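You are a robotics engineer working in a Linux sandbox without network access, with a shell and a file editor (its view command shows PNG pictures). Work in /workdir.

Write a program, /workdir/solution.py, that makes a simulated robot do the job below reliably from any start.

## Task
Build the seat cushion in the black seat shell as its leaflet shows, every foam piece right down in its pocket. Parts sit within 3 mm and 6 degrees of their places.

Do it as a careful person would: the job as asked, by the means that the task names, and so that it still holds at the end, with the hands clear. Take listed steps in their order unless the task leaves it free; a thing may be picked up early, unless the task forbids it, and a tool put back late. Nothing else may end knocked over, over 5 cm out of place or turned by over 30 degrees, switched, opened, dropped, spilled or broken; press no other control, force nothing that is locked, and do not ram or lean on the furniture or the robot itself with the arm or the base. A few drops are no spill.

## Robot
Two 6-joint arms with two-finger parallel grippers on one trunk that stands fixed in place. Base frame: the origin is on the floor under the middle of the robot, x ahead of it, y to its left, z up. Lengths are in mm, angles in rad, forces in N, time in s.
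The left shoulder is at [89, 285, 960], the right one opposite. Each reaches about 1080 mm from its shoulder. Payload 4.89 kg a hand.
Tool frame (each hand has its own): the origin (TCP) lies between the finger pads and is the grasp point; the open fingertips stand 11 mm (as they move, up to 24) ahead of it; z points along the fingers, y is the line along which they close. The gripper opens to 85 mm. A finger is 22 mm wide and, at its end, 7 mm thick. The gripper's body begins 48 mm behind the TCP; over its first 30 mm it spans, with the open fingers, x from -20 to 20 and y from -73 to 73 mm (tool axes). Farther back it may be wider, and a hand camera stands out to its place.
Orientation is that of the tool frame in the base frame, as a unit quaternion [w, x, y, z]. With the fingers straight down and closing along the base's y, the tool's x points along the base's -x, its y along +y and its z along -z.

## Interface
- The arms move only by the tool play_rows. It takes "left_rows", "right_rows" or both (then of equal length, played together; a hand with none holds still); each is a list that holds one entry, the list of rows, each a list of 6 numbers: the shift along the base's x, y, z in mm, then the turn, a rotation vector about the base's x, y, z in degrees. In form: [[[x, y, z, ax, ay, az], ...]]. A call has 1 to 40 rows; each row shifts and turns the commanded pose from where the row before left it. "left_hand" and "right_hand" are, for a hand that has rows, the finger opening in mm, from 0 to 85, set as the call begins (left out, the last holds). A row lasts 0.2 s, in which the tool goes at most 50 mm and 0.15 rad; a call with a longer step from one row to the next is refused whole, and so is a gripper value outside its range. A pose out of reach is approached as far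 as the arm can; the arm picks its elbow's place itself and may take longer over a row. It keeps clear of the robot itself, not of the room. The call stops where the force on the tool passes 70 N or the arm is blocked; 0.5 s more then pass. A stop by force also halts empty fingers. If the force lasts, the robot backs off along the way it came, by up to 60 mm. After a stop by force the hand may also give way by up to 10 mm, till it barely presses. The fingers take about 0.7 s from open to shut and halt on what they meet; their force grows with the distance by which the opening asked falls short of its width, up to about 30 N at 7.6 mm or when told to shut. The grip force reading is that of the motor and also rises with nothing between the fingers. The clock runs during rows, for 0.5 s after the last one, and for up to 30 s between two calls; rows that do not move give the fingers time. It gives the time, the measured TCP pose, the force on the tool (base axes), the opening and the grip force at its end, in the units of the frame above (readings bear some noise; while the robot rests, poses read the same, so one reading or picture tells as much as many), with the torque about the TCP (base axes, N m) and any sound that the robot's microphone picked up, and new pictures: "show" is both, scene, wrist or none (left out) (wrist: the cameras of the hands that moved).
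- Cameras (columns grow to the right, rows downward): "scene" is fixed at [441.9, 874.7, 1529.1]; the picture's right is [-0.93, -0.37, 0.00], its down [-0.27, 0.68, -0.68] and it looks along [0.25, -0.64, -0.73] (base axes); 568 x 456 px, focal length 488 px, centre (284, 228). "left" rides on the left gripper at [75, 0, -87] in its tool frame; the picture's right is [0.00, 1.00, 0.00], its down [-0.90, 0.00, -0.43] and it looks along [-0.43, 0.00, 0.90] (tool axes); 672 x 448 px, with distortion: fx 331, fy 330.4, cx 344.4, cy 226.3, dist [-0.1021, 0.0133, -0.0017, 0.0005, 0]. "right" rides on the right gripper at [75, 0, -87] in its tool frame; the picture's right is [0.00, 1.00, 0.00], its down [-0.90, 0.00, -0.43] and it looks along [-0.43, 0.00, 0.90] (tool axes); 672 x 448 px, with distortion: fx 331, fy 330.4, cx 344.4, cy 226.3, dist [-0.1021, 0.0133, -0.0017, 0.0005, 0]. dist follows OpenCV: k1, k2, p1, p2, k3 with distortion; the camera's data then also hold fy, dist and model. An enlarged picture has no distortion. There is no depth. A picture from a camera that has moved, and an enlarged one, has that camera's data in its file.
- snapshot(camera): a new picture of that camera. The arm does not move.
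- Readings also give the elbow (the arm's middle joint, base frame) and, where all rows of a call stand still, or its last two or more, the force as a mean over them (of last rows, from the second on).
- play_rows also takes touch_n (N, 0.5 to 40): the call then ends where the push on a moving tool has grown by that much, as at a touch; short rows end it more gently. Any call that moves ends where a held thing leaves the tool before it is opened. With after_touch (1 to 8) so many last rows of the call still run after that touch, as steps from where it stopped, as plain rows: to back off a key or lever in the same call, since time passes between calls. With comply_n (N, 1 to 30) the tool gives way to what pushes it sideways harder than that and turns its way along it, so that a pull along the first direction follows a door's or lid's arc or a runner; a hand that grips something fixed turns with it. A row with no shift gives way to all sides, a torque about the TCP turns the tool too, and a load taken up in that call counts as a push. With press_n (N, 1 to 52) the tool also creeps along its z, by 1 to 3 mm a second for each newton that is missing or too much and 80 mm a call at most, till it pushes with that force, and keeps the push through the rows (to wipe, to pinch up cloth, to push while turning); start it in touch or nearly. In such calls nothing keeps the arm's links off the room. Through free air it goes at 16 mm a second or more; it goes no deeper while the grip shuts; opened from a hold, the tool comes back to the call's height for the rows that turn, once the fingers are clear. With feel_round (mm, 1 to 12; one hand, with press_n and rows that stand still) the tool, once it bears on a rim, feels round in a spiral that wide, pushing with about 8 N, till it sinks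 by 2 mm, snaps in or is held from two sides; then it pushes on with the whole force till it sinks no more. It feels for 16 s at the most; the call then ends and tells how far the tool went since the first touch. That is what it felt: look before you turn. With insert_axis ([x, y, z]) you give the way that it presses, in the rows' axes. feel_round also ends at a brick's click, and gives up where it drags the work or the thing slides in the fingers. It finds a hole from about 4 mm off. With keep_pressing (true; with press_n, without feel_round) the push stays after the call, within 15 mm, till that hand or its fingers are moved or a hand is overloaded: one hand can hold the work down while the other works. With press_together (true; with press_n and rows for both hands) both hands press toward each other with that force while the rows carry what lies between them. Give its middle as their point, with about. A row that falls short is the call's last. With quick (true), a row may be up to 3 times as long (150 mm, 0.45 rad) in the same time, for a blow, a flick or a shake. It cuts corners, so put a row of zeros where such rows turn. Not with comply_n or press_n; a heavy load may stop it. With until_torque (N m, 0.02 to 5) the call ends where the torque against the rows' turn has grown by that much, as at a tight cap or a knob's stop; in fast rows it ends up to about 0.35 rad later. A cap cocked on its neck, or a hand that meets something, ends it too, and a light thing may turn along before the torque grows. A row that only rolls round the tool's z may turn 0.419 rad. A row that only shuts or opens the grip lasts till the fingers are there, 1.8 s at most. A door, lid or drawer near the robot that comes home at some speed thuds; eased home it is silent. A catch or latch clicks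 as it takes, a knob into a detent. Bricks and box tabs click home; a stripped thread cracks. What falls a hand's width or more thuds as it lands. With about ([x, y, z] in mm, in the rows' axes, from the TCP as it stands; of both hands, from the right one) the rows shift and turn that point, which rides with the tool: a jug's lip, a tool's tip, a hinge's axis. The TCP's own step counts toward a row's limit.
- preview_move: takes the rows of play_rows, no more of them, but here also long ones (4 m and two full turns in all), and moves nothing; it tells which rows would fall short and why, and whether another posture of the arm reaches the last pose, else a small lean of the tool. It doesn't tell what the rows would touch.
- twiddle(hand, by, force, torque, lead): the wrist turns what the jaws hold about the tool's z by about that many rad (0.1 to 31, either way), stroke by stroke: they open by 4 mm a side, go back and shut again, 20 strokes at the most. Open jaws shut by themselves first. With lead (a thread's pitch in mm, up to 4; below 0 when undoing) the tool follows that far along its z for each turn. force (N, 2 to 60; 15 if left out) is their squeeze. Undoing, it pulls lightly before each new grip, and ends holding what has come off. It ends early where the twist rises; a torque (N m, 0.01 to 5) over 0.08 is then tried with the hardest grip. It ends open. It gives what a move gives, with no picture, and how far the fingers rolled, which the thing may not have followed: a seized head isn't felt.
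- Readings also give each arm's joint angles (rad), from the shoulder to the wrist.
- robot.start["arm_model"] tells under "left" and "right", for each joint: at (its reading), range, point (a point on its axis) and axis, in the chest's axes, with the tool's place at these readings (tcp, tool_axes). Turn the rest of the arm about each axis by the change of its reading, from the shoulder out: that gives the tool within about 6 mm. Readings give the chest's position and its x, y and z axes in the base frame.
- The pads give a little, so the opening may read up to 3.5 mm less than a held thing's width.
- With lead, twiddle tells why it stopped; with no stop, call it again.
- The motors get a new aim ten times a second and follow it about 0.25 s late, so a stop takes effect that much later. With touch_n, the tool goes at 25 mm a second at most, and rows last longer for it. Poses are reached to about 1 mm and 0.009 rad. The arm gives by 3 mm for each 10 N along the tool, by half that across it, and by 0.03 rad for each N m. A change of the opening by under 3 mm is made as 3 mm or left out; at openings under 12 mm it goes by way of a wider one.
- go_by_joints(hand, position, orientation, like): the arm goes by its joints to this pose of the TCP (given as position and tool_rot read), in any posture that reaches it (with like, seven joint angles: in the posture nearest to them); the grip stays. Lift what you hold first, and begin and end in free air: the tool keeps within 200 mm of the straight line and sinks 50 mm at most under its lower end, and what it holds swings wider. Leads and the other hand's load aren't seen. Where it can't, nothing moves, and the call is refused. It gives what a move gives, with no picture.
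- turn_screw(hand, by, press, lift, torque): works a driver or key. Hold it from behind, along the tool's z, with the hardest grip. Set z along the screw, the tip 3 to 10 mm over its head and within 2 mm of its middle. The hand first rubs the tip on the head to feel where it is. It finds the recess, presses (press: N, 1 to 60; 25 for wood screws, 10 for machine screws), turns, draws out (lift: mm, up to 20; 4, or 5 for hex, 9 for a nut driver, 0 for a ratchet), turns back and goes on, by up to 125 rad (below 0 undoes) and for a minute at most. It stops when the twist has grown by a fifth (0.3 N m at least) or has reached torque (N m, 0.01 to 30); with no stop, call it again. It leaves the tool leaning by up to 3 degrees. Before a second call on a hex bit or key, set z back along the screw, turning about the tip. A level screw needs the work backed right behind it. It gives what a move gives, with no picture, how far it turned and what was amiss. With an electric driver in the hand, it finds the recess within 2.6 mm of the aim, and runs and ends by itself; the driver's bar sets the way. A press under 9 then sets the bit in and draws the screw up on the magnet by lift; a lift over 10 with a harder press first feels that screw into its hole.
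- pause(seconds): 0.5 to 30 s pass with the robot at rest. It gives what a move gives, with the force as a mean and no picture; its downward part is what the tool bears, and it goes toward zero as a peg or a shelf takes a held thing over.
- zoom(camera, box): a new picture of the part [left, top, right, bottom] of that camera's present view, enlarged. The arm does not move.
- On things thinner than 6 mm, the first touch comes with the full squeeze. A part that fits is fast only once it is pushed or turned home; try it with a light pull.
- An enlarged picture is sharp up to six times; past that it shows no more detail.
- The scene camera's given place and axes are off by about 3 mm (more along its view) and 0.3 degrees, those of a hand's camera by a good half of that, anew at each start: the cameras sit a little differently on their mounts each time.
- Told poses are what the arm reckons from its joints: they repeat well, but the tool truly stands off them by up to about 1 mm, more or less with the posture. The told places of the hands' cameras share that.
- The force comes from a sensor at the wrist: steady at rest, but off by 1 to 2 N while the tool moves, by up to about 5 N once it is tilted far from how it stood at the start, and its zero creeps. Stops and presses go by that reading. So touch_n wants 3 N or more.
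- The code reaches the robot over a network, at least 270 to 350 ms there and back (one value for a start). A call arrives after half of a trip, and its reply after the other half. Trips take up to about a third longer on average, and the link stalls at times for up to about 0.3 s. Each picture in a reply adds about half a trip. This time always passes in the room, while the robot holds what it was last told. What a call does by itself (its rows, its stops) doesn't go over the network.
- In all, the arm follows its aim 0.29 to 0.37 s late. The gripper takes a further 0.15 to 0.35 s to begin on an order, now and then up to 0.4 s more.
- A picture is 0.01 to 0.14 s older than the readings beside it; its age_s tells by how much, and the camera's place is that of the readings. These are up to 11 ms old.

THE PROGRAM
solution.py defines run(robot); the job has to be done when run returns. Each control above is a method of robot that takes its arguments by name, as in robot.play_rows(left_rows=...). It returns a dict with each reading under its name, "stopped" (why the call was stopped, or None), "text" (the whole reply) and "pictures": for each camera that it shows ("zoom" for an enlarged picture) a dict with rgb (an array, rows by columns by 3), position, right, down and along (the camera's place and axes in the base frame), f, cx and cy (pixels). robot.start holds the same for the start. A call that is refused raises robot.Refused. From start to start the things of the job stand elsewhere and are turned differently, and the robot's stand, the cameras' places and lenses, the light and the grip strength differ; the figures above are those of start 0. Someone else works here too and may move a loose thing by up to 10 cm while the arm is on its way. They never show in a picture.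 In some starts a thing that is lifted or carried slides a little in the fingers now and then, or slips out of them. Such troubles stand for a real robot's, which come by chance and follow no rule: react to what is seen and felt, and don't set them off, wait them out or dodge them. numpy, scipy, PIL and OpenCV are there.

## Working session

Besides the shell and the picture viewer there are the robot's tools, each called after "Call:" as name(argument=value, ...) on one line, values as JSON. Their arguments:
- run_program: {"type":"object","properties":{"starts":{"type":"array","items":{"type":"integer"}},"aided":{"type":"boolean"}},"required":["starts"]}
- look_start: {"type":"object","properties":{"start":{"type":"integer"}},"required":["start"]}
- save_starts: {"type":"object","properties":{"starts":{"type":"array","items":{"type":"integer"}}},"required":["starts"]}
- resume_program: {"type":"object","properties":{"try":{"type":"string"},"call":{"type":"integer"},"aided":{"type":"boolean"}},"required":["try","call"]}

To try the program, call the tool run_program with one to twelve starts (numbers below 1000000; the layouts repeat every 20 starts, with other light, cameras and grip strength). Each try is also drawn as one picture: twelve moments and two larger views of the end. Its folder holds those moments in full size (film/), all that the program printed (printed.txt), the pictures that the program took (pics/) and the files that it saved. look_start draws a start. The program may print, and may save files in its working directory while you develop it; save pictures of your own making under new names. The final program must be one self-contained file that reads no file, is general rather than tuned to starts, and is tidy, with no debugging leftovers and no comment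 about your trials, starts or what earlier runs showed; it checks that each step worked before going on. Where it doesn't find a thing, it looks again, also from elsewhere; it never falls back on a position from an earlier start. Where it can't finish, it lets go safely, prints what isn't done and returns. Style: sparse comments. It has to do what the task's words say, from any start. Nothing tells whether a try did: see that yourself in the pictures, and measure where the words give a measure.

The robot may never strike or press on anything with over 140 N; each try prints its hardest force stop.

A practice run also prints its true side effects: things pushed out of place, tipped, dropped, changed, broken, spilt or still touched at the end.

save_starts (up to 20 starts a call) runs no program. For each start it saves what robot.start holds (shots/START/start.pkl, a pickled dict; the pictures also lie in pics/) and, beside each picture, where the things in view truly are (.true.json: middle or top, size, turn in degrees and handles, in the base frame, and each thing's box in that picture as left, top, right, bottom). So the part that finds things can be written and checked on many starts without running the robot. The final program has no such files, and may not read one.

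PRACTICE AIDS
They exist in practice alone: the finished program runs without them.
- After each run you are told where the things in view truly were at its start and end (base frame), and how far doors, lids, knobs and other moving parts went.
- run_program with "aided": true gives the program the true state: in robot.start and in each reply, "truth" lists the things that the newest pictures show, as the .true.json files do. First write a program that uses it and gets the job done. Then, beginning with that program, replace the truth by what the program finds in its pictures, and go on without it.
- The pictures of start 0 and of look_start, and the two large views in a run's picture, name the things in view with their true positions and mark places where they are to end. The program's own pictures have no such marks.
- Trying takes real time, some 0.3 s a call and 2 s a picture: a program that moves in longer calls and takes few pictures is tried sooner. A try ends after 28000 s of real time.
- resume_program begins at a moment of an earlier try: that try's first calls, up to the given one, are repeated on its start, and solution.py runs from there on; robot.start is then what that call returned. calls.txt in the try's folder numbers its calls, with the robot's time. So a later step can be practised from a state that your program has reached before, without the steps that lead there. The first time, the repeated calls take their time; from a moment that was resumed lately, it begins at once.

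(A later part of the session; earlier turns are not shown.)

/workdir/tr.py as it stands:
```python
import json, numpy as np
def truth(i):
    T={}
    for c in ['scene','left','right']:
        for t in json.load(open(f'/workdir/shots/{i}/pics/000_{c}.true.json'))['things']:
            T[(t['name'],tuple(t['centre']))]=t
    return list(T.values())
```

View /workdir/view/a.png

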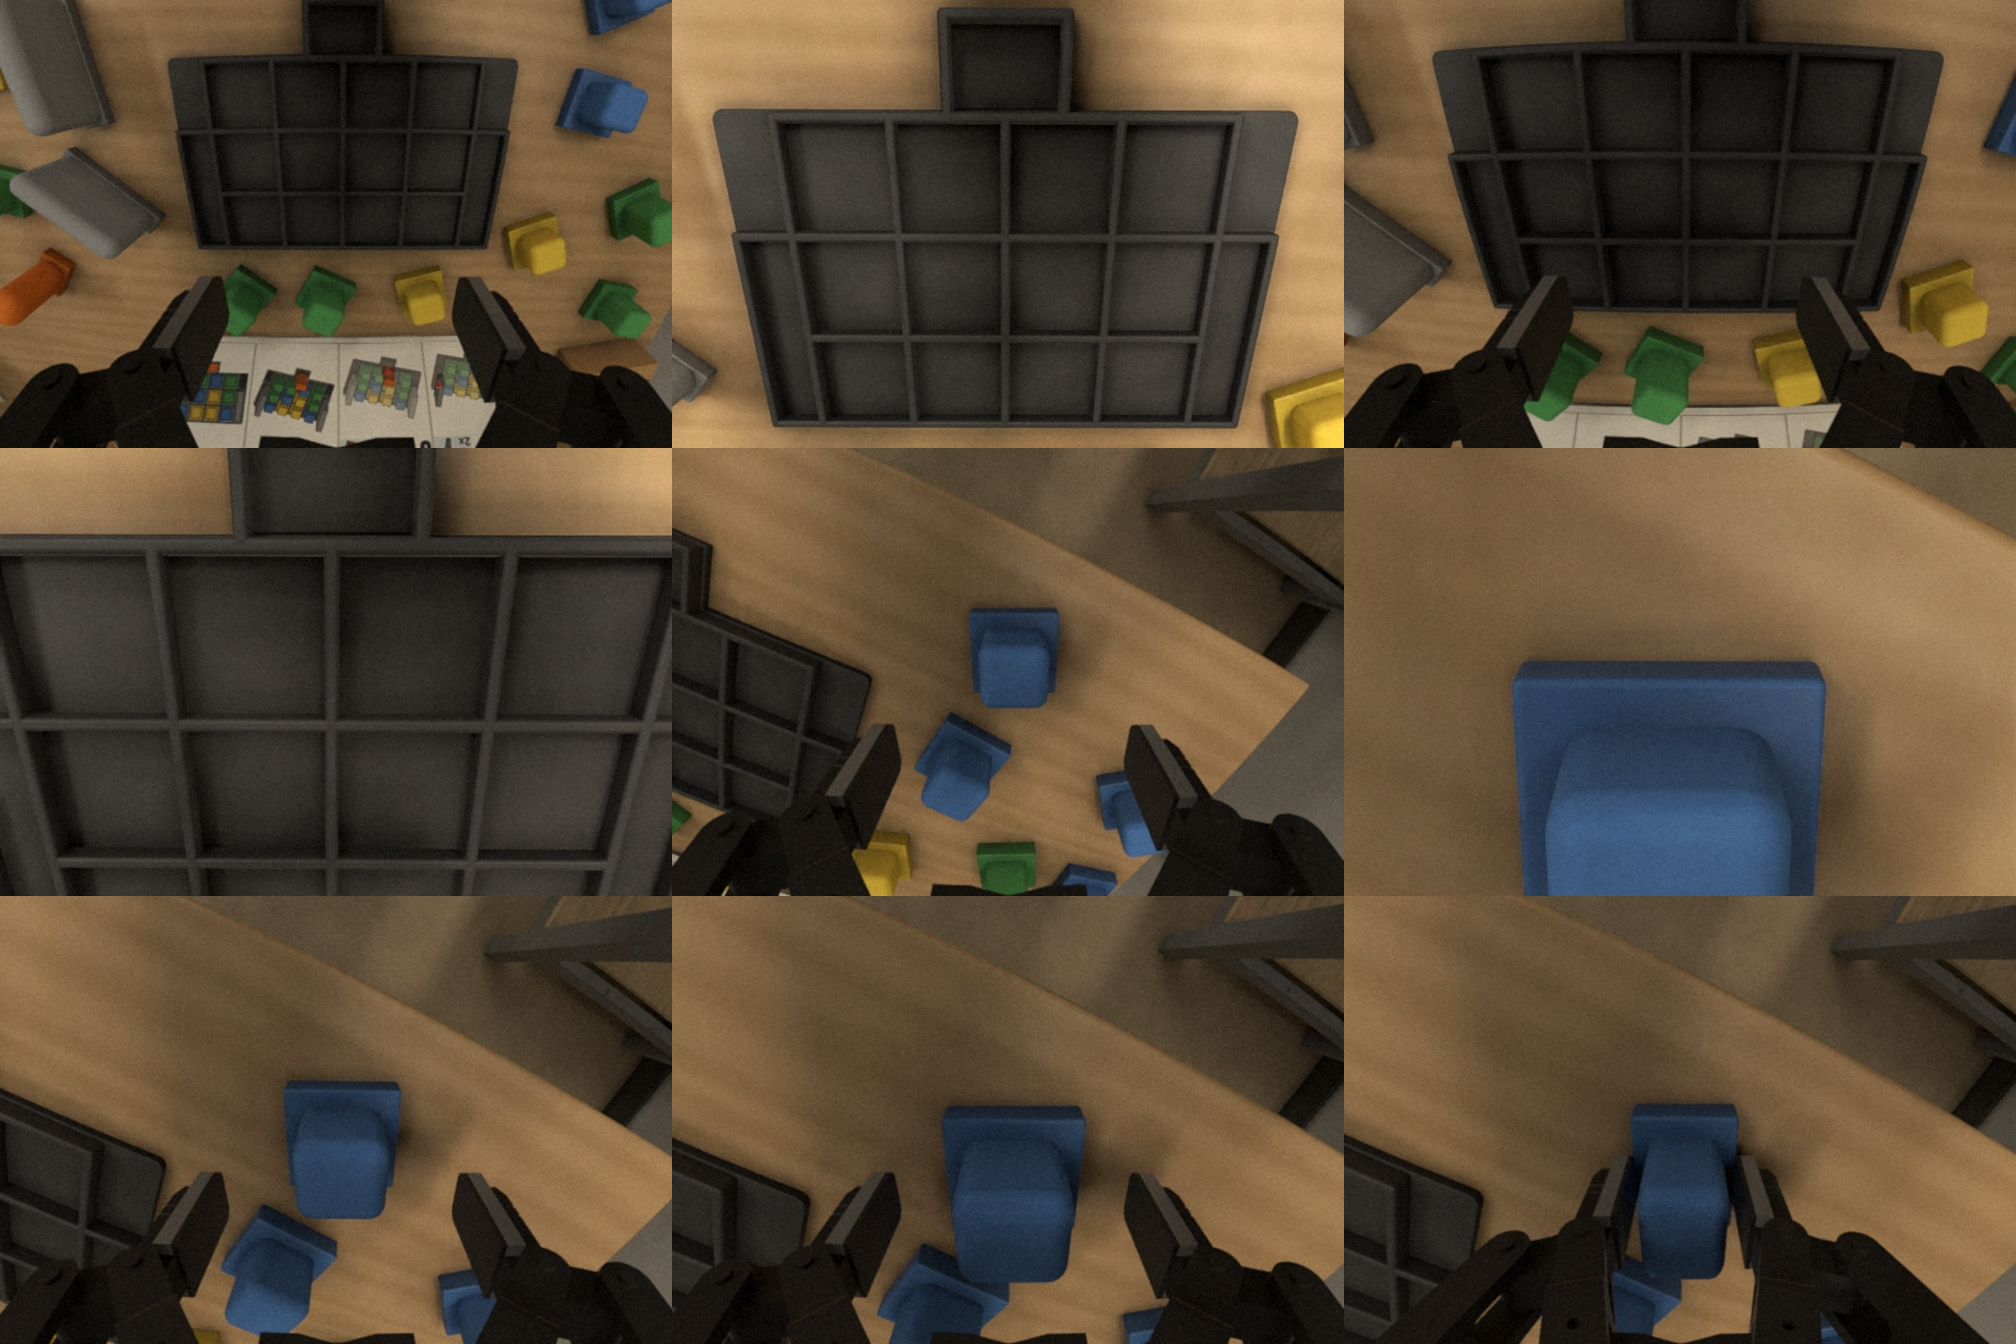

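View /workdir/view/b.png

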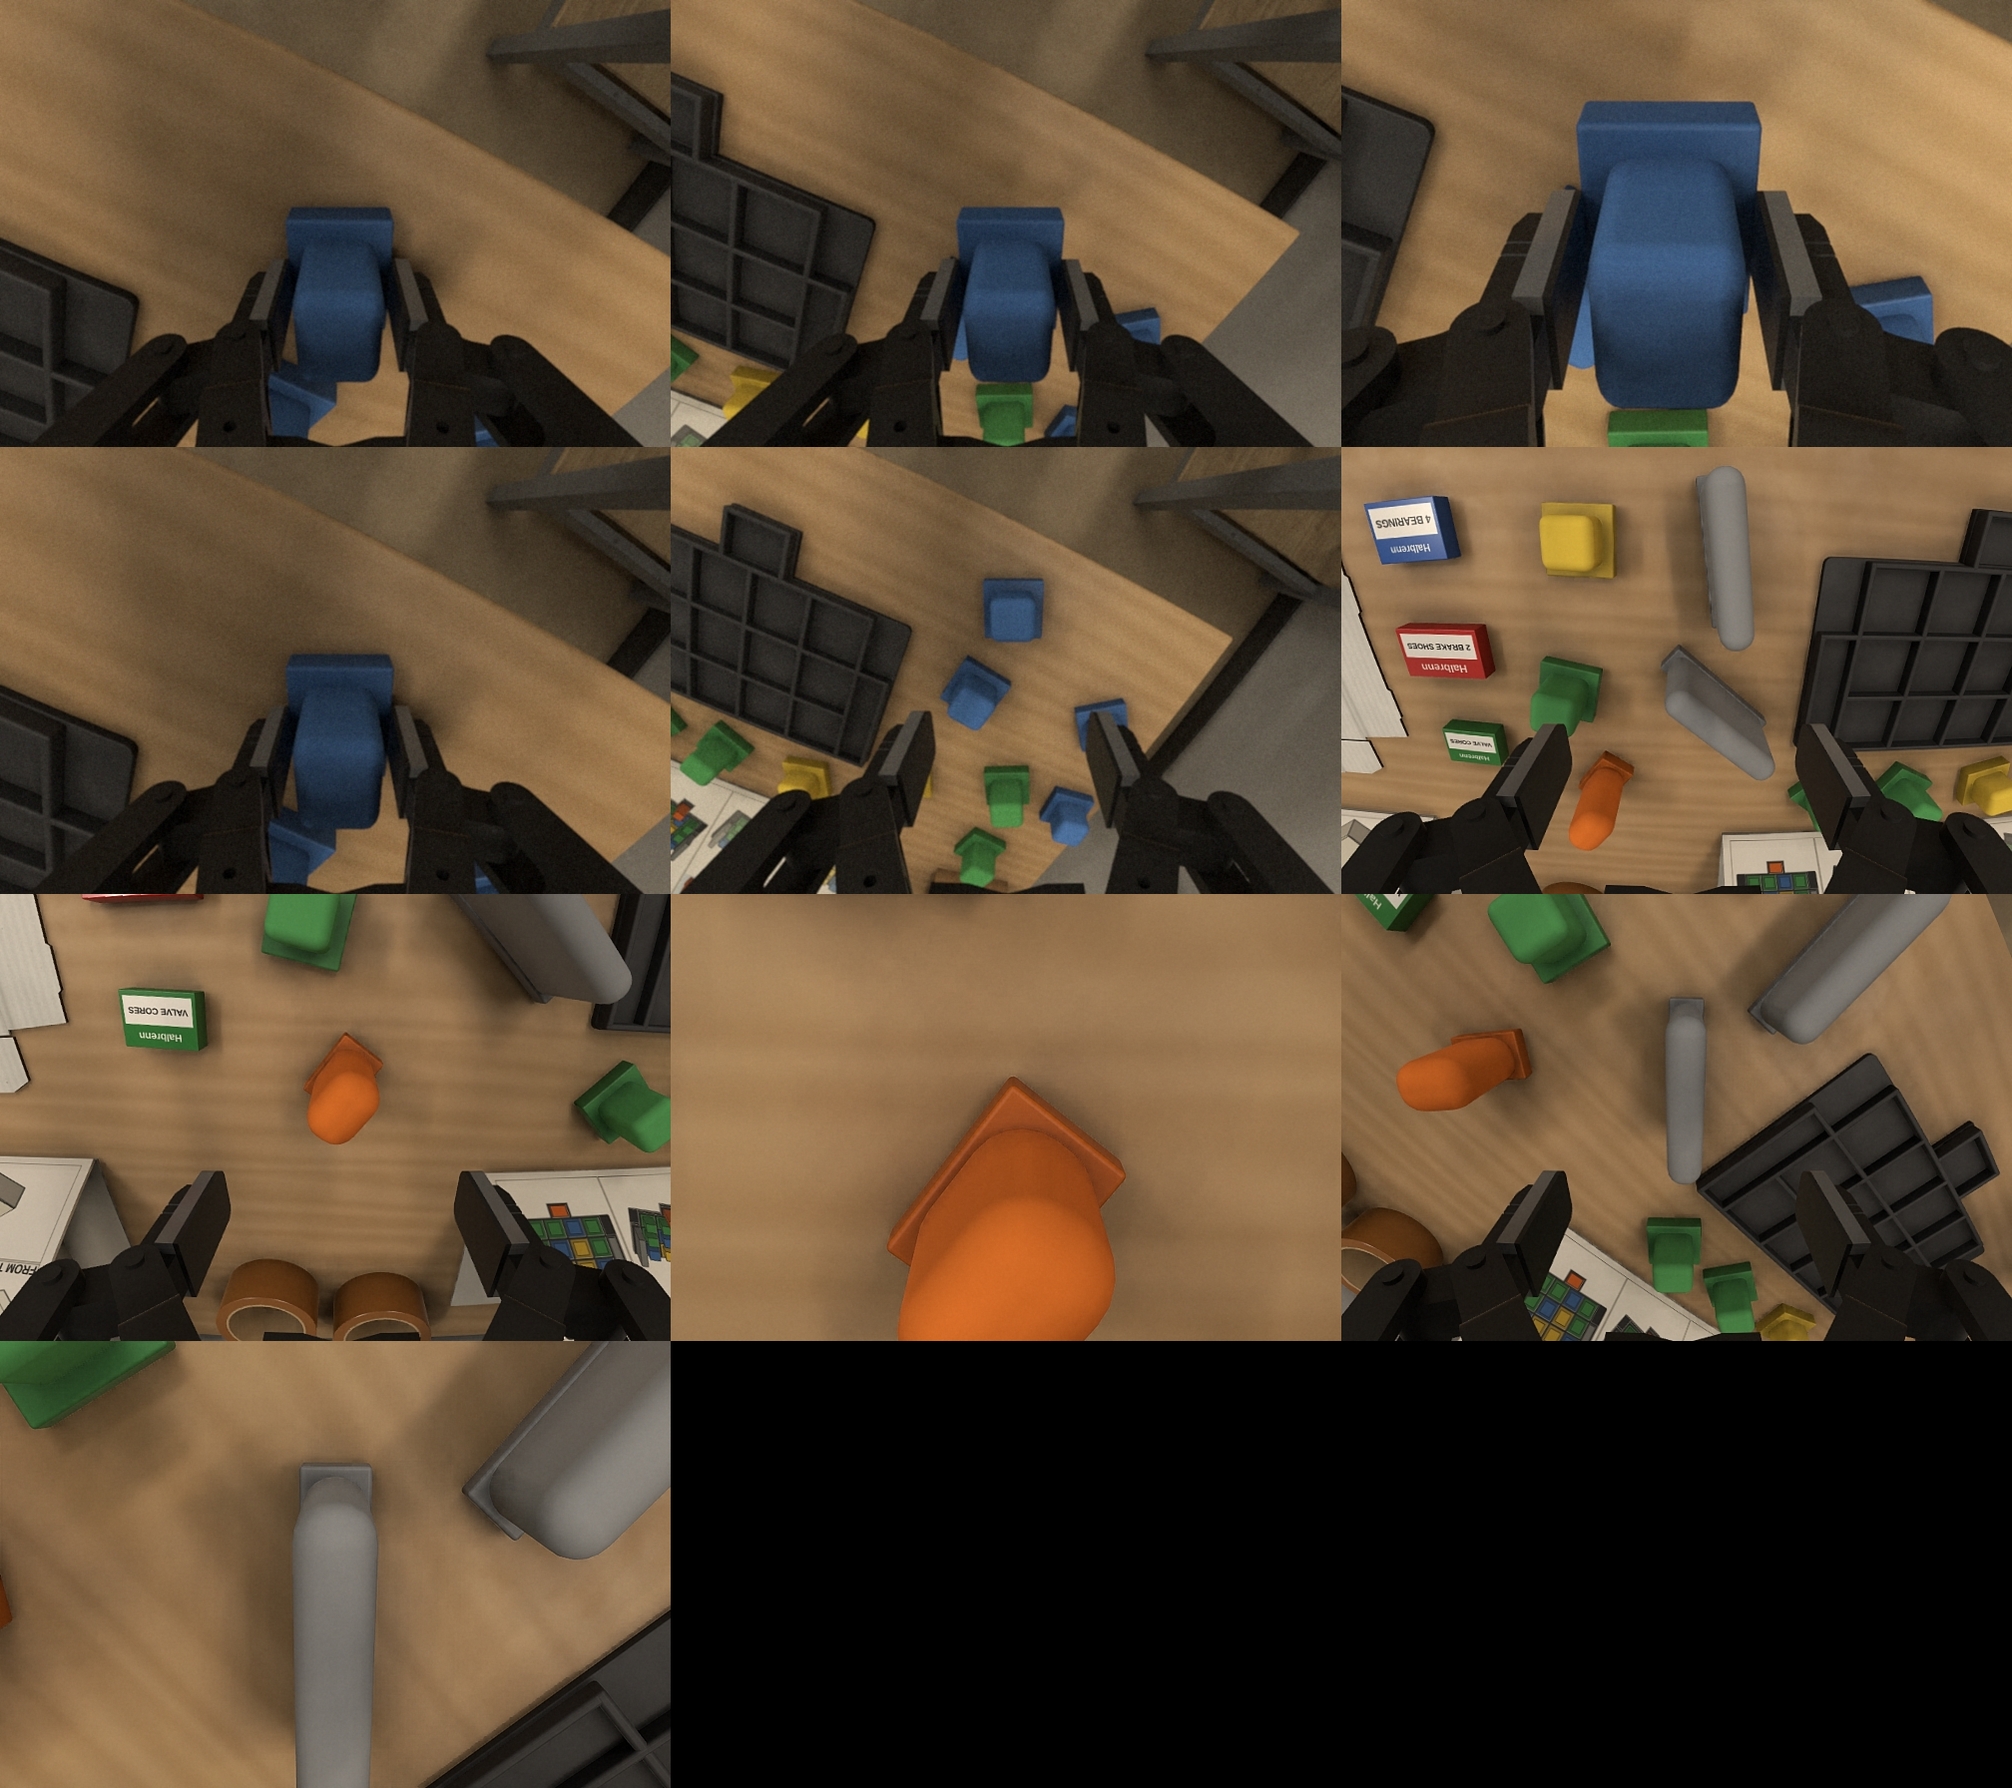

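```bash
cd /workdir; cat > dev.py <<'E'
import json, numpy as np, cv2
from PIL import Image
def load(path):
    d=json.load(open(path[:-4]+'.json')); d['rgb']=np.array(Image.open(path).convert('RGB')); return d
def proj(c,P):
    P=np.asarray(P,float)-np.array(c['position']); z=P@np.array(c['along']); x=P@np.array(c['right'])/z; y=P@np.array(c['down'])/z
    if 'dist' in c:
        k1,k2,p1,p2,k3=c['dist']; r2=x*x+y*y; g=1+r2*(k1+r2*(k2+r2*k3))
        x,y=x*g+2*p1*x*y+p2*(r2+2*x*x),y*g+p1*(r2+2*y*y)+2*p2*x*y
    return np.stack([c['f']*x+c['cx'],c.get('fy',c['f'])*y+c['cy']],-1)
def rect(c,ctr,yaw,z,xs,ys,off=0.5):
    a=np.radians(yaw); X,Y=np.meshgrid(xs,ys)
    P=np.stack([ctr[0]+X*np.cos(a)-Y*np.sin(a),ctr[1]+X*np.sin(a)+Y*np.cos(a),X*0+z],-1)
    uv=(proj(c,P)-off).astype(np.float32); return cv2.remap(c['rgb'],uv[...,0],uv[...,1],cv2.INTER_CUBIC)
E
cat runs/004_start18/pics/002_zoom.json; echo; cat runs/004_start18/pics/001_left.json; python3 - <<'E'
from dev import *
c=load('runs/004_start18/pics/002_zoom.png')
xs=np.arange(-160,160,.2); ys=np.arange(120,-120,-.2)
im=rect(c,(579,260),-90,757,xs,ys); im=np.clip(im*2.2,0,255).astype(np.uint8)
for x in range(-160,161,10):
    u=int((x+160)*5); cv2.line(im,(u,0),(u,12),(255,0,0)); cv2.putText(im,str(x),(u-12,25),0,.4,(255,0,0))
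for y in range(-120,121,10):
    v=int((120-y)*5); cv2.line(im,(0,v),(12,v),(255,0,0)); cv2.putText(im,str(y),(14,v+4),0,.4,(255,0,0))
Image.fromarray(im).save('view/a.png')
E
```

```text
{"position": [525.2, 260.5, 1047.0], "right": [0.0005, 1.0, 0.0034], "down": [0.9029, -0.0019, 0.43], "along": [0.43, 0.0029, -0.9029], "f": 522.6, "cx": 335.3, "cy": 391.0, "age_s": 0.04}
{"position": [525.6, 259.6, 1047.2], "right": [0.0005, 1.0, 0.007], "down": [0.9039, -0.0034, 0.4279], "along": [0.4279, 0.0061, -0.9039], "f": 331.0, "cx": 344.4, "cy": 226.3, "fy": 330.4, "dist": [-0.1021, 0.0133, -0.0017, 0.0005, 0], "model": "radial", "age_s": 0.02}
```

View /workdir/view/a.png

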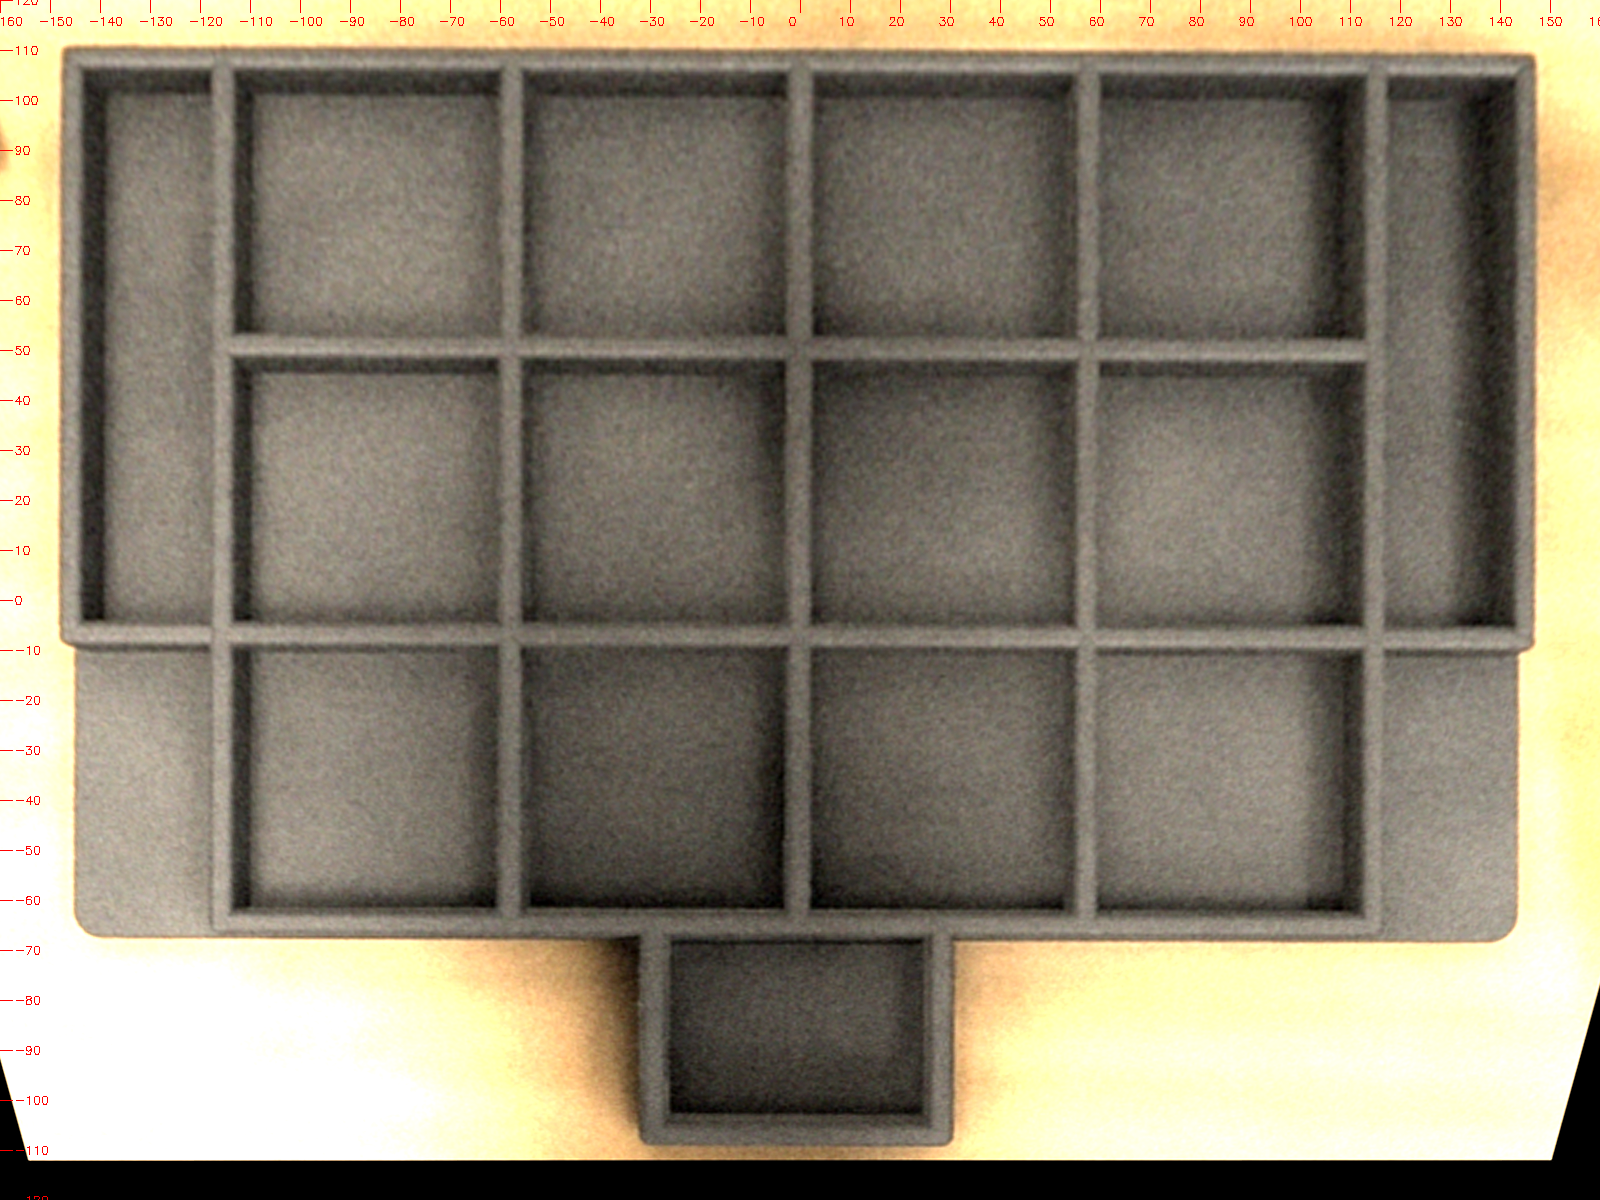

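```bash
cd /workdir; cat > xlib.py <<'E'
import numpy as np
from scipy.spatial.transform import Rotation as Rot
def quat(q): return Rot.from_quat([q[1],q[2],q[3],q[0]]).as_matrix()
def down(yaw,tilt=0):
    return (Rot.from_euler('z',yaw,degrees=True)*Rot.from_euler('y',180-tilt,degrees=True)).as_matrix()
class X:
    def __init__(s,robot):
        s.r=robot; s.st=dict(robot.start); s.cmd={h:s.pose(h) for h in ('left','right')}
    def pose(s,h): return np.array(s.st[h+'_position'],float), quat(s.st[h+'_tool_rot'])
    def move(s,h,p=None,R=None,step=45,tag='',still=0,**k):
        p0,R0=s.cmd[h]; R=R0 if R is None else R; p=p0 if p is None else np.array(p,float)
        d=p-p0; w=Rot.from_matrix(R@R0.T).as_rotvec()
        n=int(max(1,np.ceil(np.linalg.norm(d)/step),np.ceil(np.linalg.norm(w)/0.14)))
        rows=[[*map(float,d/n),*map(float,np.degrees(w)/n)]]*n+[[0]*6]*still
        if 'width' in k: k[h+'_hand']=k.pop('width')
        r=s.r.play_rows(**{h+'_rows':[rows]},**k); s.st.update(r)
        p1,R1=s.pose(h)
        s.cmd[h]=(p1,R) if r['stopped'] else (p,R)
        print(tag,h[0],np.round(p,1),'e',np.round(p1-p,1),np.round(np.degrees(Rot.from_matrix(R1@R.T).as_rotvec()),1),'F',r[h+'_wrist_force'],r[h+'_ft_torque'],'w',r[h+'_width'],r[h+'_gripper_force'],(r['stopped'] or '')[:18])
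        return r
def near(r,p,name='cell'):
    T=[t for t in r['truth'] if name in t['name']]
    t=min(T,key=lambda t:np.hypot(*(np.array(t['centre'][:2])-p[:2]))); return t['centre'],t['yaw'],t['tilt']
E
cat xlib.py > solution.py; cat >> solution.py <<'E'
def run(robot):
    x=X(robot); L='left'
    x.move(L,[452,488,900],down(25),width=58)
    x.move(L,[452,488,776],show='wrist')
    for w in (41,38,35,0,38):
        x.move(L,width=w,still=4,show='wrist',tag='grip%d'%w)
    x.move(L,width=35,still=3)
    x.move(L,[452,488,880])
    c=np.array([579+21.7,260+29,0])
    x.move(L,c+[0,0,880],down(0))
    r=x.move(L,c+[0,0,802],show='wrist'); print(near(r,c),near(r,c,'shell'))
    for o in ([0,0],[1.5,0],[2.5,0],[3.5,0],[-1.5,0],[-2.5,0],[0,1.5],[0,2.5],[0,-1.5],[0,-2.5],[0,-3.5]):
        x.move(L,c+[*o,798],tag='   up')
        r=x.move(L,c+[*o,774],step=2,touch_n=6,tag=str(o),show='wrist'); print('       ',near(r,c),near(r,c,'shell'))
        x.move(L,x.cmd[L][0]*[1,1,0]+[0,0,798],tag='   up')
    x.move(L,c+[0,0,798])
    r=x.move(L,c+[0,0,774],step=2,touch_n=6)
    x.move(L,width=50,still=2)
    r=x.move(L,c+[0,0,860],show='wrist');print(near(r,c),near(r,c,'shell'))
E
```

```text
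(no output)
```

Call:
run_program(starts=[18], aided=true)

```text
start 18: the program ran to its end; ended at 86 s after 48 calls; force stops 0; side effects: none; picture: runs/005_start18/film.png
truly, at the start (base frame, mm): black seat shell middle [579.0, 260.0, 748.0], turned -90.0 degrees; green foam cell middle [770.0, 586.0, 768.0], turned 167.0 degrees; blue foam cell middle [652.0, 654.0, 765.0], turned -176.0 degrees; green foam cell middle [751.0, 150.0, 768.0], turned -132.0 degrees; green foam cell middle [648.0, 572.0, 768.0], turned 117.0 degrees; green foam cell middle [625.0, -103.0, 768.0], turned -104.0 degrees; yellow foam cell middle [748.0, 348.0, 762.0], turned 16.0 degrees; blue foam cell middle [452.0, 488.0, 765.0], turned 25.0 degrees; green foam cell middle [751.0, 240.0, 768.0], turned -28.0 degrees; blue foam cell middle [526.0, 627.0, 765.0], turned 128.0 degrees; yellow foam cell middle [498.0, -77.0, 762.0], turned -93.0 degrees; yellow foam cell middle [685.0, 462.0, 762.0], turned -69.0 degrees; blue foam cell middle [543.0, 489.0, 765.0], turned -99.0 degrees; grey hip guide middle [509.0, 27.0, 781.0], turned 98.0 degrees; grey hip guide middle [628.0, 28.0, 781.0], turned 138.0 degrees; orange knee pommel middle [729.0, -82.0, 782.0], turned 142.0 degrees
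truly, at the end (base frame, mm): black seat shell middle [579.0, 260.0, 748.0], turned -90.0 degrees; green foam cell middle [770.0, 586.0, 768.0], turned 167.0 degrees; blue foam cell middle [652.0, 654.0, 765.0], turned -176.0 degrees; green foam cell middle [751.0, 150.0, 768.0], turned -132.0 degrees; green foam cell middle [648.0, 572.0, 768.0], turned 117.0 degrees; green foam cell middle [625.0, -103.0, 768.0], turned -104.0 degrees; yellow foam cell middle [748.0, 348.0, 762.0], turned 16.0 degrees; blue foam cell middle [598.0, 288.0, 776.0], turned 0.0 degrees; green foam cell middle [751.0, 240.0, 768.0], turned -28.0 degrees; blue foam cell middle [526.0, 627.0, 765.0], turned 128.0 degrees; yellow foam cell middle [498.0, -77.0, 762.0], turned -93.0 degrees; yellow foam cell middle [685.0, 462.0, 762.0], turned -69.0 degrees; blue foam cell middle [543.0, 489.0, 765.0], turned -99.0 degrees; grey hip guide middle [509.0, 27.0, 781.0], turned 98.0 degrees; grey hip guide middle [628.0, 28.0, 781.0], turned 138.0 degrees; orange knee pommel middle [729.0, -82.0, 782.0], turned 142.0 degrees
 stopped in row 8 (
        ([598.0, 290.0, 776.0], 0.0, 14) ([579.0, 260.0, 748.0], -90.0, 0)
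   up l [600.7 290.1 798. ] e [-0.6  0.4 -0.4] [ 0.  -0.1 -0.1] F [-0.5, -0.8, -0.9] [0.09, -0.07, 0.0] w 35.6 1.0 
   up l [600.7 291.5 798. ] e [-0.9  0.  -0.6] [-0.1 -0.1 -0.1] F [-0.3, -1.8, -0.3] [0.09, -0.04, -0.01] w 35.3 0.6 
[0, 2.5] l [600.7 291.5 774. ] e [-0.2  0.1 15.1] [-0.2 -0.1 -0.1] F [0.0, -2.9, 1.7] [0.02, -0.07, 0.02] w 35.6 1.7 stopped in row 7 (
        ([598.0, 291.0, 776.0], 0.0, 14) ([579.0, 260.0, 748.0], -90.0, 0)
   up l [600.5 291.6 798. ] e [-0.2  0.4  0.2] [ 0.  -0.1 -0.1] F [0.1, -0.3, -0.7] [0.02, 0.04, 0.02] w 35.3 0.2 
   up l [600.7 287.5 798. ] e [-0.7  0.6  0.3] [ 0.  -0.1 -0.1] F [-0.1, -0.1, -0.3] [0.09, 0.01, 0.03] w 35.3 0.9 
[0, -1.5] l [600.7 287.5 774. ] e [-0.2  0.9 15.2] [ 0.  -0.1 -0.1] F [0.3, -0.2, -0.2] [0.08, 0.02, 0.02] w 35.6 1.1 stopped in row 7 (
        ([598.0, 288.0, 776.0], 0.0, 14) ([579.0, 260.0, 748.0], -90.0, 0)
   up l [600.5 288.4 798. ] e [-0.4  0.1 -0.1] [ 0.  -0.1 -0.1] F [-0.4, -0.1, -1.0] [0.0, -0.04, 0.02] w 35.6 0.9 
   up l [600.7 286.5 798. ] e [-0.1  0.3  0.5] [ 0.1 -0.1 -0.1] F [-0.3, 0.9, -1.0] [0.04, 0.01, 0.02] w 35.3 0.5 
[0, -2.5] l [600.7 286.5 774. ] e [ 0.6  0.8 15.1] [ 0.1 -0.1 -0.1] F [0.0, 1.6, -0.2] [-0.01, -0.05, 0.03] w 35.3 0.8 stopped in row 7 (
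        ([599.0, 287.0, 776.0], 0.0, 14) ([579.0, 260.0, 748.0], -90.0, 0)
   up l [601.3 287.3 798. ] e [-1.1 -1.3  0.2] [ 0.1 -0.1 -0.1] F [0.3, 0.4, -0.4] [0.1, 0.03, 0.03] w 35.6 1.3 
   up l [600.7 285.5 798. ] e [-1.1 -0.9  0.5] [ 0.2 -0.1  0. ] F [-0.2, 1.9, 0.2] [0.09, -0.03, 0.05] w 35.6 1.9 
[0, -3.5] l [600.7 285.5 774. ] e [-0.4  0.5 15.2] [ 0.3 -0.1  0. ] F [0.7, 1.9, 0.9] [0.15, 0.06, 0.02] w 35.6 0.7 stopped in row 7 (
        ([598.0, 287.0, 776.0], 0.0, 14) ([579.0, 260.0, 748.0], -90.0, 0)
   up l [600.3 286.  798. ] e [-1.  -1.6 -0.6] [ 0.3 -0.1  0. ] F [-0.4, 0.2, -1.2] [0.17, -0.04, 0.04] w 35.6 1.0 
 l [600.7 289.  798. ] e [ 0.  -1.9 -0.3] [ 0.3 -0.1  0. ] F [-0.8, -0.8, -0.5] [0.17, -0.1, 0.0] w 35.3 1.2 
 l [600.7 289.  774. ] e [-0.2 -0.9 14.8] [ 0.2 -0.1  0. ] F [0.5, 0.4, 1.2] [-0.05, 0.0, 0.03] w 35.6 0.9 stopped in row 8 (
 l [600.5 288.1 788.8] e [ 0.2 -0.8  0.3] [ 0.2 -0.1  0. ] F [0.0, -0.2, -0.1] [0.02, 0.02, 0.03] w 50.4 0.1 
 l [600.7 289.  860. ] e [-0.6 -0.7 -0.3] [0.1 0.  0. ] F [0.1, -0.1, -0.3] [0.0, 0.02, 0.01] w 50.4 0.1 
([598.0, 288.0, 776.0], 0.0, 14) ([579.0, 260.0, 748.0], -90.0, 0)
```

```bash
cd /workdir; D=runs/005_start18; head -30 $D/printed.txt | cut -c1-200;  F=($(ls $D/pics/*.png | tail -n +4)); python3 - ${F[@]:0:10} <<'E'
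import sys; from PIL import Image
G=Image.new('RGB',(260*5,260*2))
for k,f in enumerate(sys.argv[1:]): G.paste(Image.open(f).crop((214,150,474,410)),(260*(k%5),260*(k//5)))
G.point(lambda v:min(255,v*1.6)).save('view/a.png')
E
```

```text
 l [452. 488. 900.] e [-0.3 -0.3 -0.5] [-0.   0.   0.1] F [0.1, -0.6, 0.0] [0.1, 0.01, 0.0] w 58.3 0.0 
 l [452. 488. 776.] e [0. 0. 0.] [-0.1  0.1 -0.2] F [-1.0, -0.1, 0.5] [0.02, -0.13, 0.03] w 58.3 0.0 
grip41 l [452. 488. 776.] e [-0.1  0.   0. ] [-0.1 -0.  -0.2] F [-1.2, -0.2, 0.2] [0.03, -0.15, 0.02] w 41.2 0.0 
grip38 l [452. 488. 776.] e [-0.1  0.   0.1] [-0.1 -0.  -0.2] F [-0.6, -0.1, 0.8] [0.04, -0.08, 0.01] w 38.3 0.4 
grip35 l [452. 488. 776.] e [0.  0.1 0.4] [-0.   0.  -0.2] F [0.0, -0.7, 0.3] [0.07, 0.01, 0.03] w 35.6 0.7 stopped in row 5 (
grip0 l [452.  488.1 776.4] e [0.  0.4 1. ] [-0.   0.  -0.2] F [-0.3, -0.3, 3.3] [0.06, -0.03, -0.01] w 26.8 19.2 
grip38 l [452.  488.1 776.4] e [ 0.1  0.5 -0.1] [-0.   0.  -0.2] F [-0.1, -0.4, -0.2] [0.07, 0.01, 0.0] w 38.0 0.1 
 l [452.  488.1 776.4] e [0.1 0.5 0.1] [-0.   0.  -0.2] F [0.0, -0.4, 0.5] [0.09, 0.0, -0.01] w 35.6 0.6 
 l [452. 488. 880.] e [-0.5  0.4 -0.1] [ 0.  -0.1 -0. ] F [-0.3, 0.3, -1.1] [-0.01, -0.03, 0.0] w 35.6 1.3 
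 l [600.7 289.  880. ] e [-0.3 -0.3 -0.3] [ 0.1  0.  -0.1] F [-0.8, -0.3, -0.9] [0.05, -0.11, 0.0] w 35.6 1.3 
 l [600.7 289.  802. ] e [-0.4 -0.3  0.4] [ 0.  -0.1 -0.1] F [-0.6, -0.6, 0.4] [0.09, -0.07, 0.01] w 35.6 0.9 
([600.0, 289.0, 791.0], 0.0, 0) ([579.0, 260.0, 748.0], -90.0, 0)
   up l [600.7 289.  798. ] e [-0.2  0.  -0.2] [ 0.  -0.1 -0.1] F [-0.4, 0.2, -0.1] [-0.03, -0.06, -0.01] w 35.6 1.4 
[0, 0] l [600.7 289.  774. ] e [ 0.  -0.1  7.9] [ 0.  -0.1 -0.1] F [0.0, -0.4, 1.0] [0.08, -0.03, 0.01] w 35.6 0.9 stopped in row 11 
        ([600.0, 289.0, 770.0], 0.0, 0) ([579.0, 260.0, 748.0], -90.0, 0)
   up l [600.7 288.9 798. ] e [0.  0.1 0.1] [ 0.  -0.1 -0.1] F [-0.6, -0.3, -1.3] [0.05, -0.08, 0.01] w 35.6 1.1 
   up l [602.2 289.  798. ] e [-0.6  0.1  0.3] [ 0.  -0.1 -0.1] F [-0.3, -0.3, -1.3] [0.04, -0.03, 0.02] w 35.6 0.6 
[1.5, 0] l [602.2 289.  774. ] e [-0.7  0.1 13.9] [ 0.  -0.1 -0.1] F [-0.2, 0.0, -0.8] [0.03, -0.01, 0.0] w 35.6 0.3 stopped in row 8 (
        ([601.0, 289.0, 776.0], 0.0, 2) ([579.0, 260.0, 748.0], -90.0, 0)
   up l [601.5 289.1 798. ] e [0.2 0.2 0.1] [ 0.  -0.1 -0.1] F [-0.5, -0.2, -0.8] [0.02, -0.08, -0.01] w 35.6 0.9 
   up l [603.2 289.  798. ] e [ 0.6 -0.4 -0.1] [ 0.  -0.1 -0.1] F [0.0, 0.1, -0.8] [-0.01, -0.01, 0.0] w 35.6 1.2 
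[2.5, 0] l [603.2 289.  774. ] e [ 0.8 -0.1  8.3] [ 0.  -0.1 -0.1] F [0.5, -0.3, 0.5] [0.06, 0.04, 0.02] w 35.6 0.9 stopped in row 11 
        ([600.0, 289.0, 771.0], 0.0, 0) ([579.0, 260.0, 748.0], -90.0, 0)
   up l [604.  288.9 798. ] e [ 0.  -0.1 -0.2] [ 0.  -0.1 -0.1] F [-0.6, -0.1, -0.3] [0.01, -0.09, -0.01] w 35.3 0.1 
   up l [604.2 289.  798. ] e [-0.1 -0.2 -0.3] [ 0.  -0.1 -0.1] F [-0.5, -0.1, -0.3] [0.01, -0.09, -0.02] w 35.6 0.6 
[3.5, 0] l [604.2 289.  774. ] e [ 0.2 -0.3  8.1] [ 0.  -0.1 -0.1] F [0.2, 0.2, 0.2] [0.01, 0.06, 0.01] w 35.6 1.1 stopped in row 10 
        ([600.0, 289.0, 771.0], 0.0, 0) ([579.0, 260.0, 748.0], -90.0, 0)
   up l [604.4 288.7 798. ] e [-0.2  0.1  0.1] [ 0.  -0.1 -0.1] F [-0.4, -0.4, -0.4] [0.06, -0.06, -0.01] w 35.6 1.3 
   up l [599.2 289.  798. ] e [-0.4  0.8 -0.1] [ 0.  -0.1 -0.1] F [0.3, -0.5, -1.0] [0.11, 0.04, 0.02] w 35.6 0.7 
[-1.5, 0] l [599.2 289.  774. ] e [-0.2  0.7 18.1] [ 0.   0.  -0.1] F [-0.2, 0.3, 0.1] [-0.05, 0.0, 0.01] w 35.6 1.5 stopped in row 6 (
```

View /workdir/view/a.png

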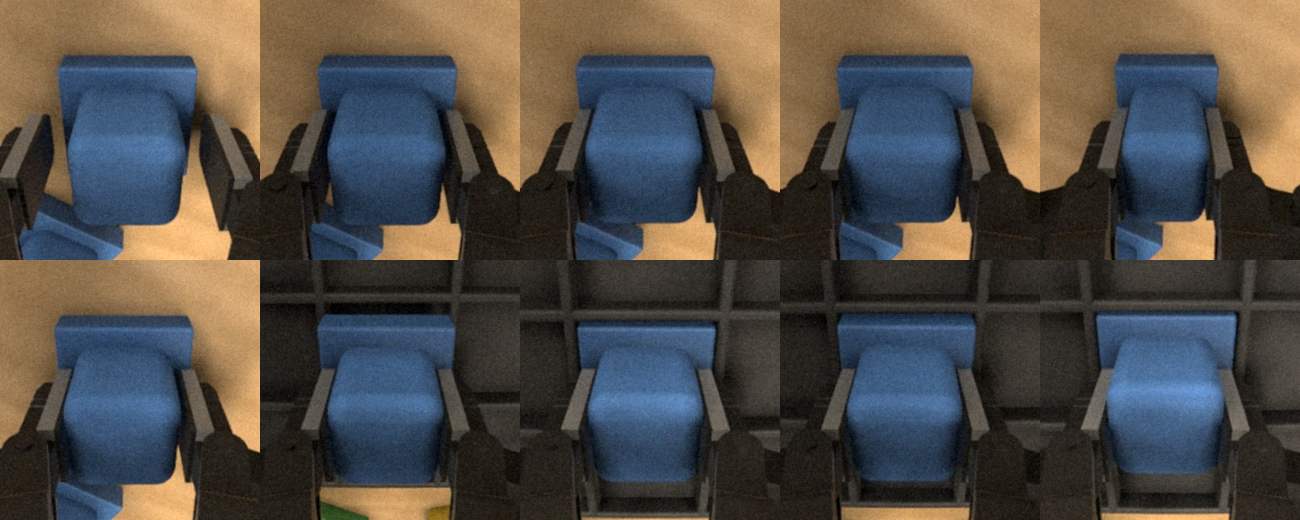

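```bash
cd /workdir; cat > col.py <<'E'
import pickle, numpy as np, cv2
from tr import *; from dev import *
import matplotlib
E
python3 -c "import matplotlib" 2>&1; cat > col.py <<'E'
import pickle, numpy as np, cv2
from tr import *; from dev import *
rows={}
for i in range(20):
    s=pickle.load(open(f'shots/{i}/start.pkl','rb')); T=truth(i)
    sh=[t for t in T if 'shell' in t['name']][0]
    for cn,c in s['pictures'].items():
        im=cv2.GaussianBlur(c['rgb'].astype(np.float32),(0,0),.7); H,W=im.shape[:2]
        def samp(P):
            P=np.array(P,float); uv=proj(c,P); d=P-c['position']; ok=(uv[:,0]>2)&(uv[:,0]<W-3)&(uv[:,1]>2)&(uv[:,1]<(H-3 if cn=='scene' else 270))&(d@c['along']>0.6*np.linalg.norm(d,axis=1))
            return im[uv[ok,1].astype(int),uv[ok,0].astype(int)]
        g=np.array([[sh['centre'][0]+x,sh['centre'][1]+y,740] for x in range(-120,160,10) for y in range(-380,380,10)])
        w=samp(g)
        if len(w)<50: continue
        w=w[(w[:,0]>w[:,2]*1.25)]; wood=np.median(w,0)
        rows.setdefault('wood_abs',[]).append([np.log(wood[0]/wood[1]),np.log(wood[2]/wood[1]),wood[1]])
        for t in T:
            k=t['name'].split()[0]
            P=[np.array(t['centre'])+[0,0,dz] for dz in ((-8,0,10,20) if k!='black' else (0,))]
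            for v in samp(P):
                q=(v+3)/(wood+3); rows.setdefault(k,[]).append([np.log(q[0]/q[1]),np.log(q[2]/q[1]),q[1]])
        for v in w[::40]:
            q=(v+3)/(wood+3); rows.setdefault('wood',[]).append([np.log(q[0]/q[1]),np.log(q[2]/q[1]),q[1]])
np.set_printoptions(precision=2,suppress=True,linewidth=200)
for k,v in rows.items():
    v=np.array(v); print(k,len(v),*[np.percentile(v[:,j],[2,10,25,50,75,90,98]) for j in range(3)])
E
python3 col.py
```

```text
Traceback (most recent call last):
  File "<string>", line 1, in <module>
    import matplotlib
ModuleNotFoundError: No module named 'matplotlib'
wood_abs 60 [0.16 0.17 0.19 0.22 0.24 0.27 0.29] [-0.48 -0.41 -0.39 -0.35 -0.31 -0.29 -0.27] [ 76.48  82.13  88.57  98.41 106.38 111.69 129.52]
black 53 [-0.42 -0.23 -0.2  -0.19 -0.16 -0.15 -0.09] [0.19 0.25 0.3  0.32 0.34 0.38 0.48] [0.08 0.12 0.15 0.28 0.42 0.48 0.68]
green 672 [-0.85 -0.82 -0.81 -0.79 -0.77 -0.75 -0.19] [-0.39 -0.32 -0.26 -0.23 -0.21 -0.18  0.28] [0.6  0.7  0.89 1.15 1.31 1.43 1.53]
blue 539 [-0.67 -0.64 -0.63 -0.62 -0.6  -0.59 -0.23] [0.34 0.69 0.71 0.72 0.73 0.75 0.89] [0.47 0.6  0.73 0.88 0.96 1.05 1.15]
yellow 402 [-0.21 -0.08 -0.05 -0.04 -0.02  0.01  0.03] [-0.87 -0.76 -0.69 -0.65 -0.61 -0.53  0.32] [0.33 0.88 1.16 1.47 1.58 1.77 1.99]
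grey 264 [-0.23 -0.22 -0.21 -0.19 -0.17 -0.14 -0.1 ] [0.2  0.24 0.27 0.31 0.32 0.34 0.47] [0.53 0.63 0.73 0.92 1.13 1.3  1.57]
orange 105 [-0.5  -0.17  0.42  0.46  0.52  0.55  0.57] [-0.94 -0.85 -0.77 -0.58 -0.49  0.28  0.48] [0.24 0.49 0.56 0.67 1.01 1.11 1.7 ]
wood 1351 [-0.21 -0.06 -0.02 -0.01  0.01  0.02  0.04] [-0.66 -0.04 -0.01  0.01  0.04  0.11  0.31] [0.28 0.62 0.86 1.   1.16 1.3  1.49]
```

```bash
cd /workdir; cat xlib.py > solution.py; cat >> solution.py <<'E'
def zoom_at(robot,c,P,half,cam='scene'):
    d=np.array(P,float)-c['position']; z=d@c['along']; u=c['f']*(d@c['right'])/z+c['cx']; v=c['f']*(d@c['down'])/z+c['cy']; h=half*c['f']/z
    H,W=c['rgb'].shape[:2]; b=[int(max(0,u-h*W/H)),int(max(0,v-h)),int(min(W,u+h*W/H)),int(min(H,v+h))]
    if b[2]-b[0]>20 and b[3]-b[1]>20: return robot.zoom(camera=cam,box=b)
def run(robot):
    x=X(robot); L='left'; T=robot.start['truth']; sc=robot.start['pictures']['scene']
    sh=[t for t in T if 'shell' in t['name']][0]; c=np.array([*sh['centre'][:2],0])
    x.move('right',[450,-450,1050])
    if sh['yaw']>-10 and sh['yaw']<10:
        for t in T:
            if t['centre'][1]<50: zoom_at(robot,sc,t['centre'],70)
        x.move(L,[500,0,990],down(0)); 
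        yaw=np.degrees(np.arctan2(0-sc['position'][1],500-sc['position'][0]))
        x.move(L,[500,0,990],down(yaw))
        for w in (30,44,58):
            x.move(L,width=w,still=3); zoom_at(robot,sc,[500,0,1030],75)
        x.move(L,[500,0,990],down(yaw-90),still=2); zoom_at(robot,sc,[500,0,1060],110)
        x.move(L,[500,100,990],down(0),width=85)
    for yaw in (0,70,-70):
        a=np.radians(yaw); d=np.array([np.cos(a),np.sin(a),0])
        x.move(L,c+[0,0,960]+d*10,down(yaw),still=2,show='wrist')
        x.move(L,c+[0,0,880]+d*10,down(yaw),still=2,show='wrist')
        if yaw==0: x.move(L,c+[10,29,815],down(yaw),still=2,show='wrist')
        x.move(L,c+[0,0,960]+d*10,down(yaw))
    x.move(L,[480,520,1000],down(0))
    for t in T:
        if ('hip' in t['name'] or 'pommel' in t['name']) and np.hypot(t['centre'][0]-60,t['centre'][1]+420)<850:
            for yaw in (-45,45):
                x.move('right',[*t['centre'][:2],900],down(yaw),still=2,show='wrist')
E
```

```text
(no output)
```

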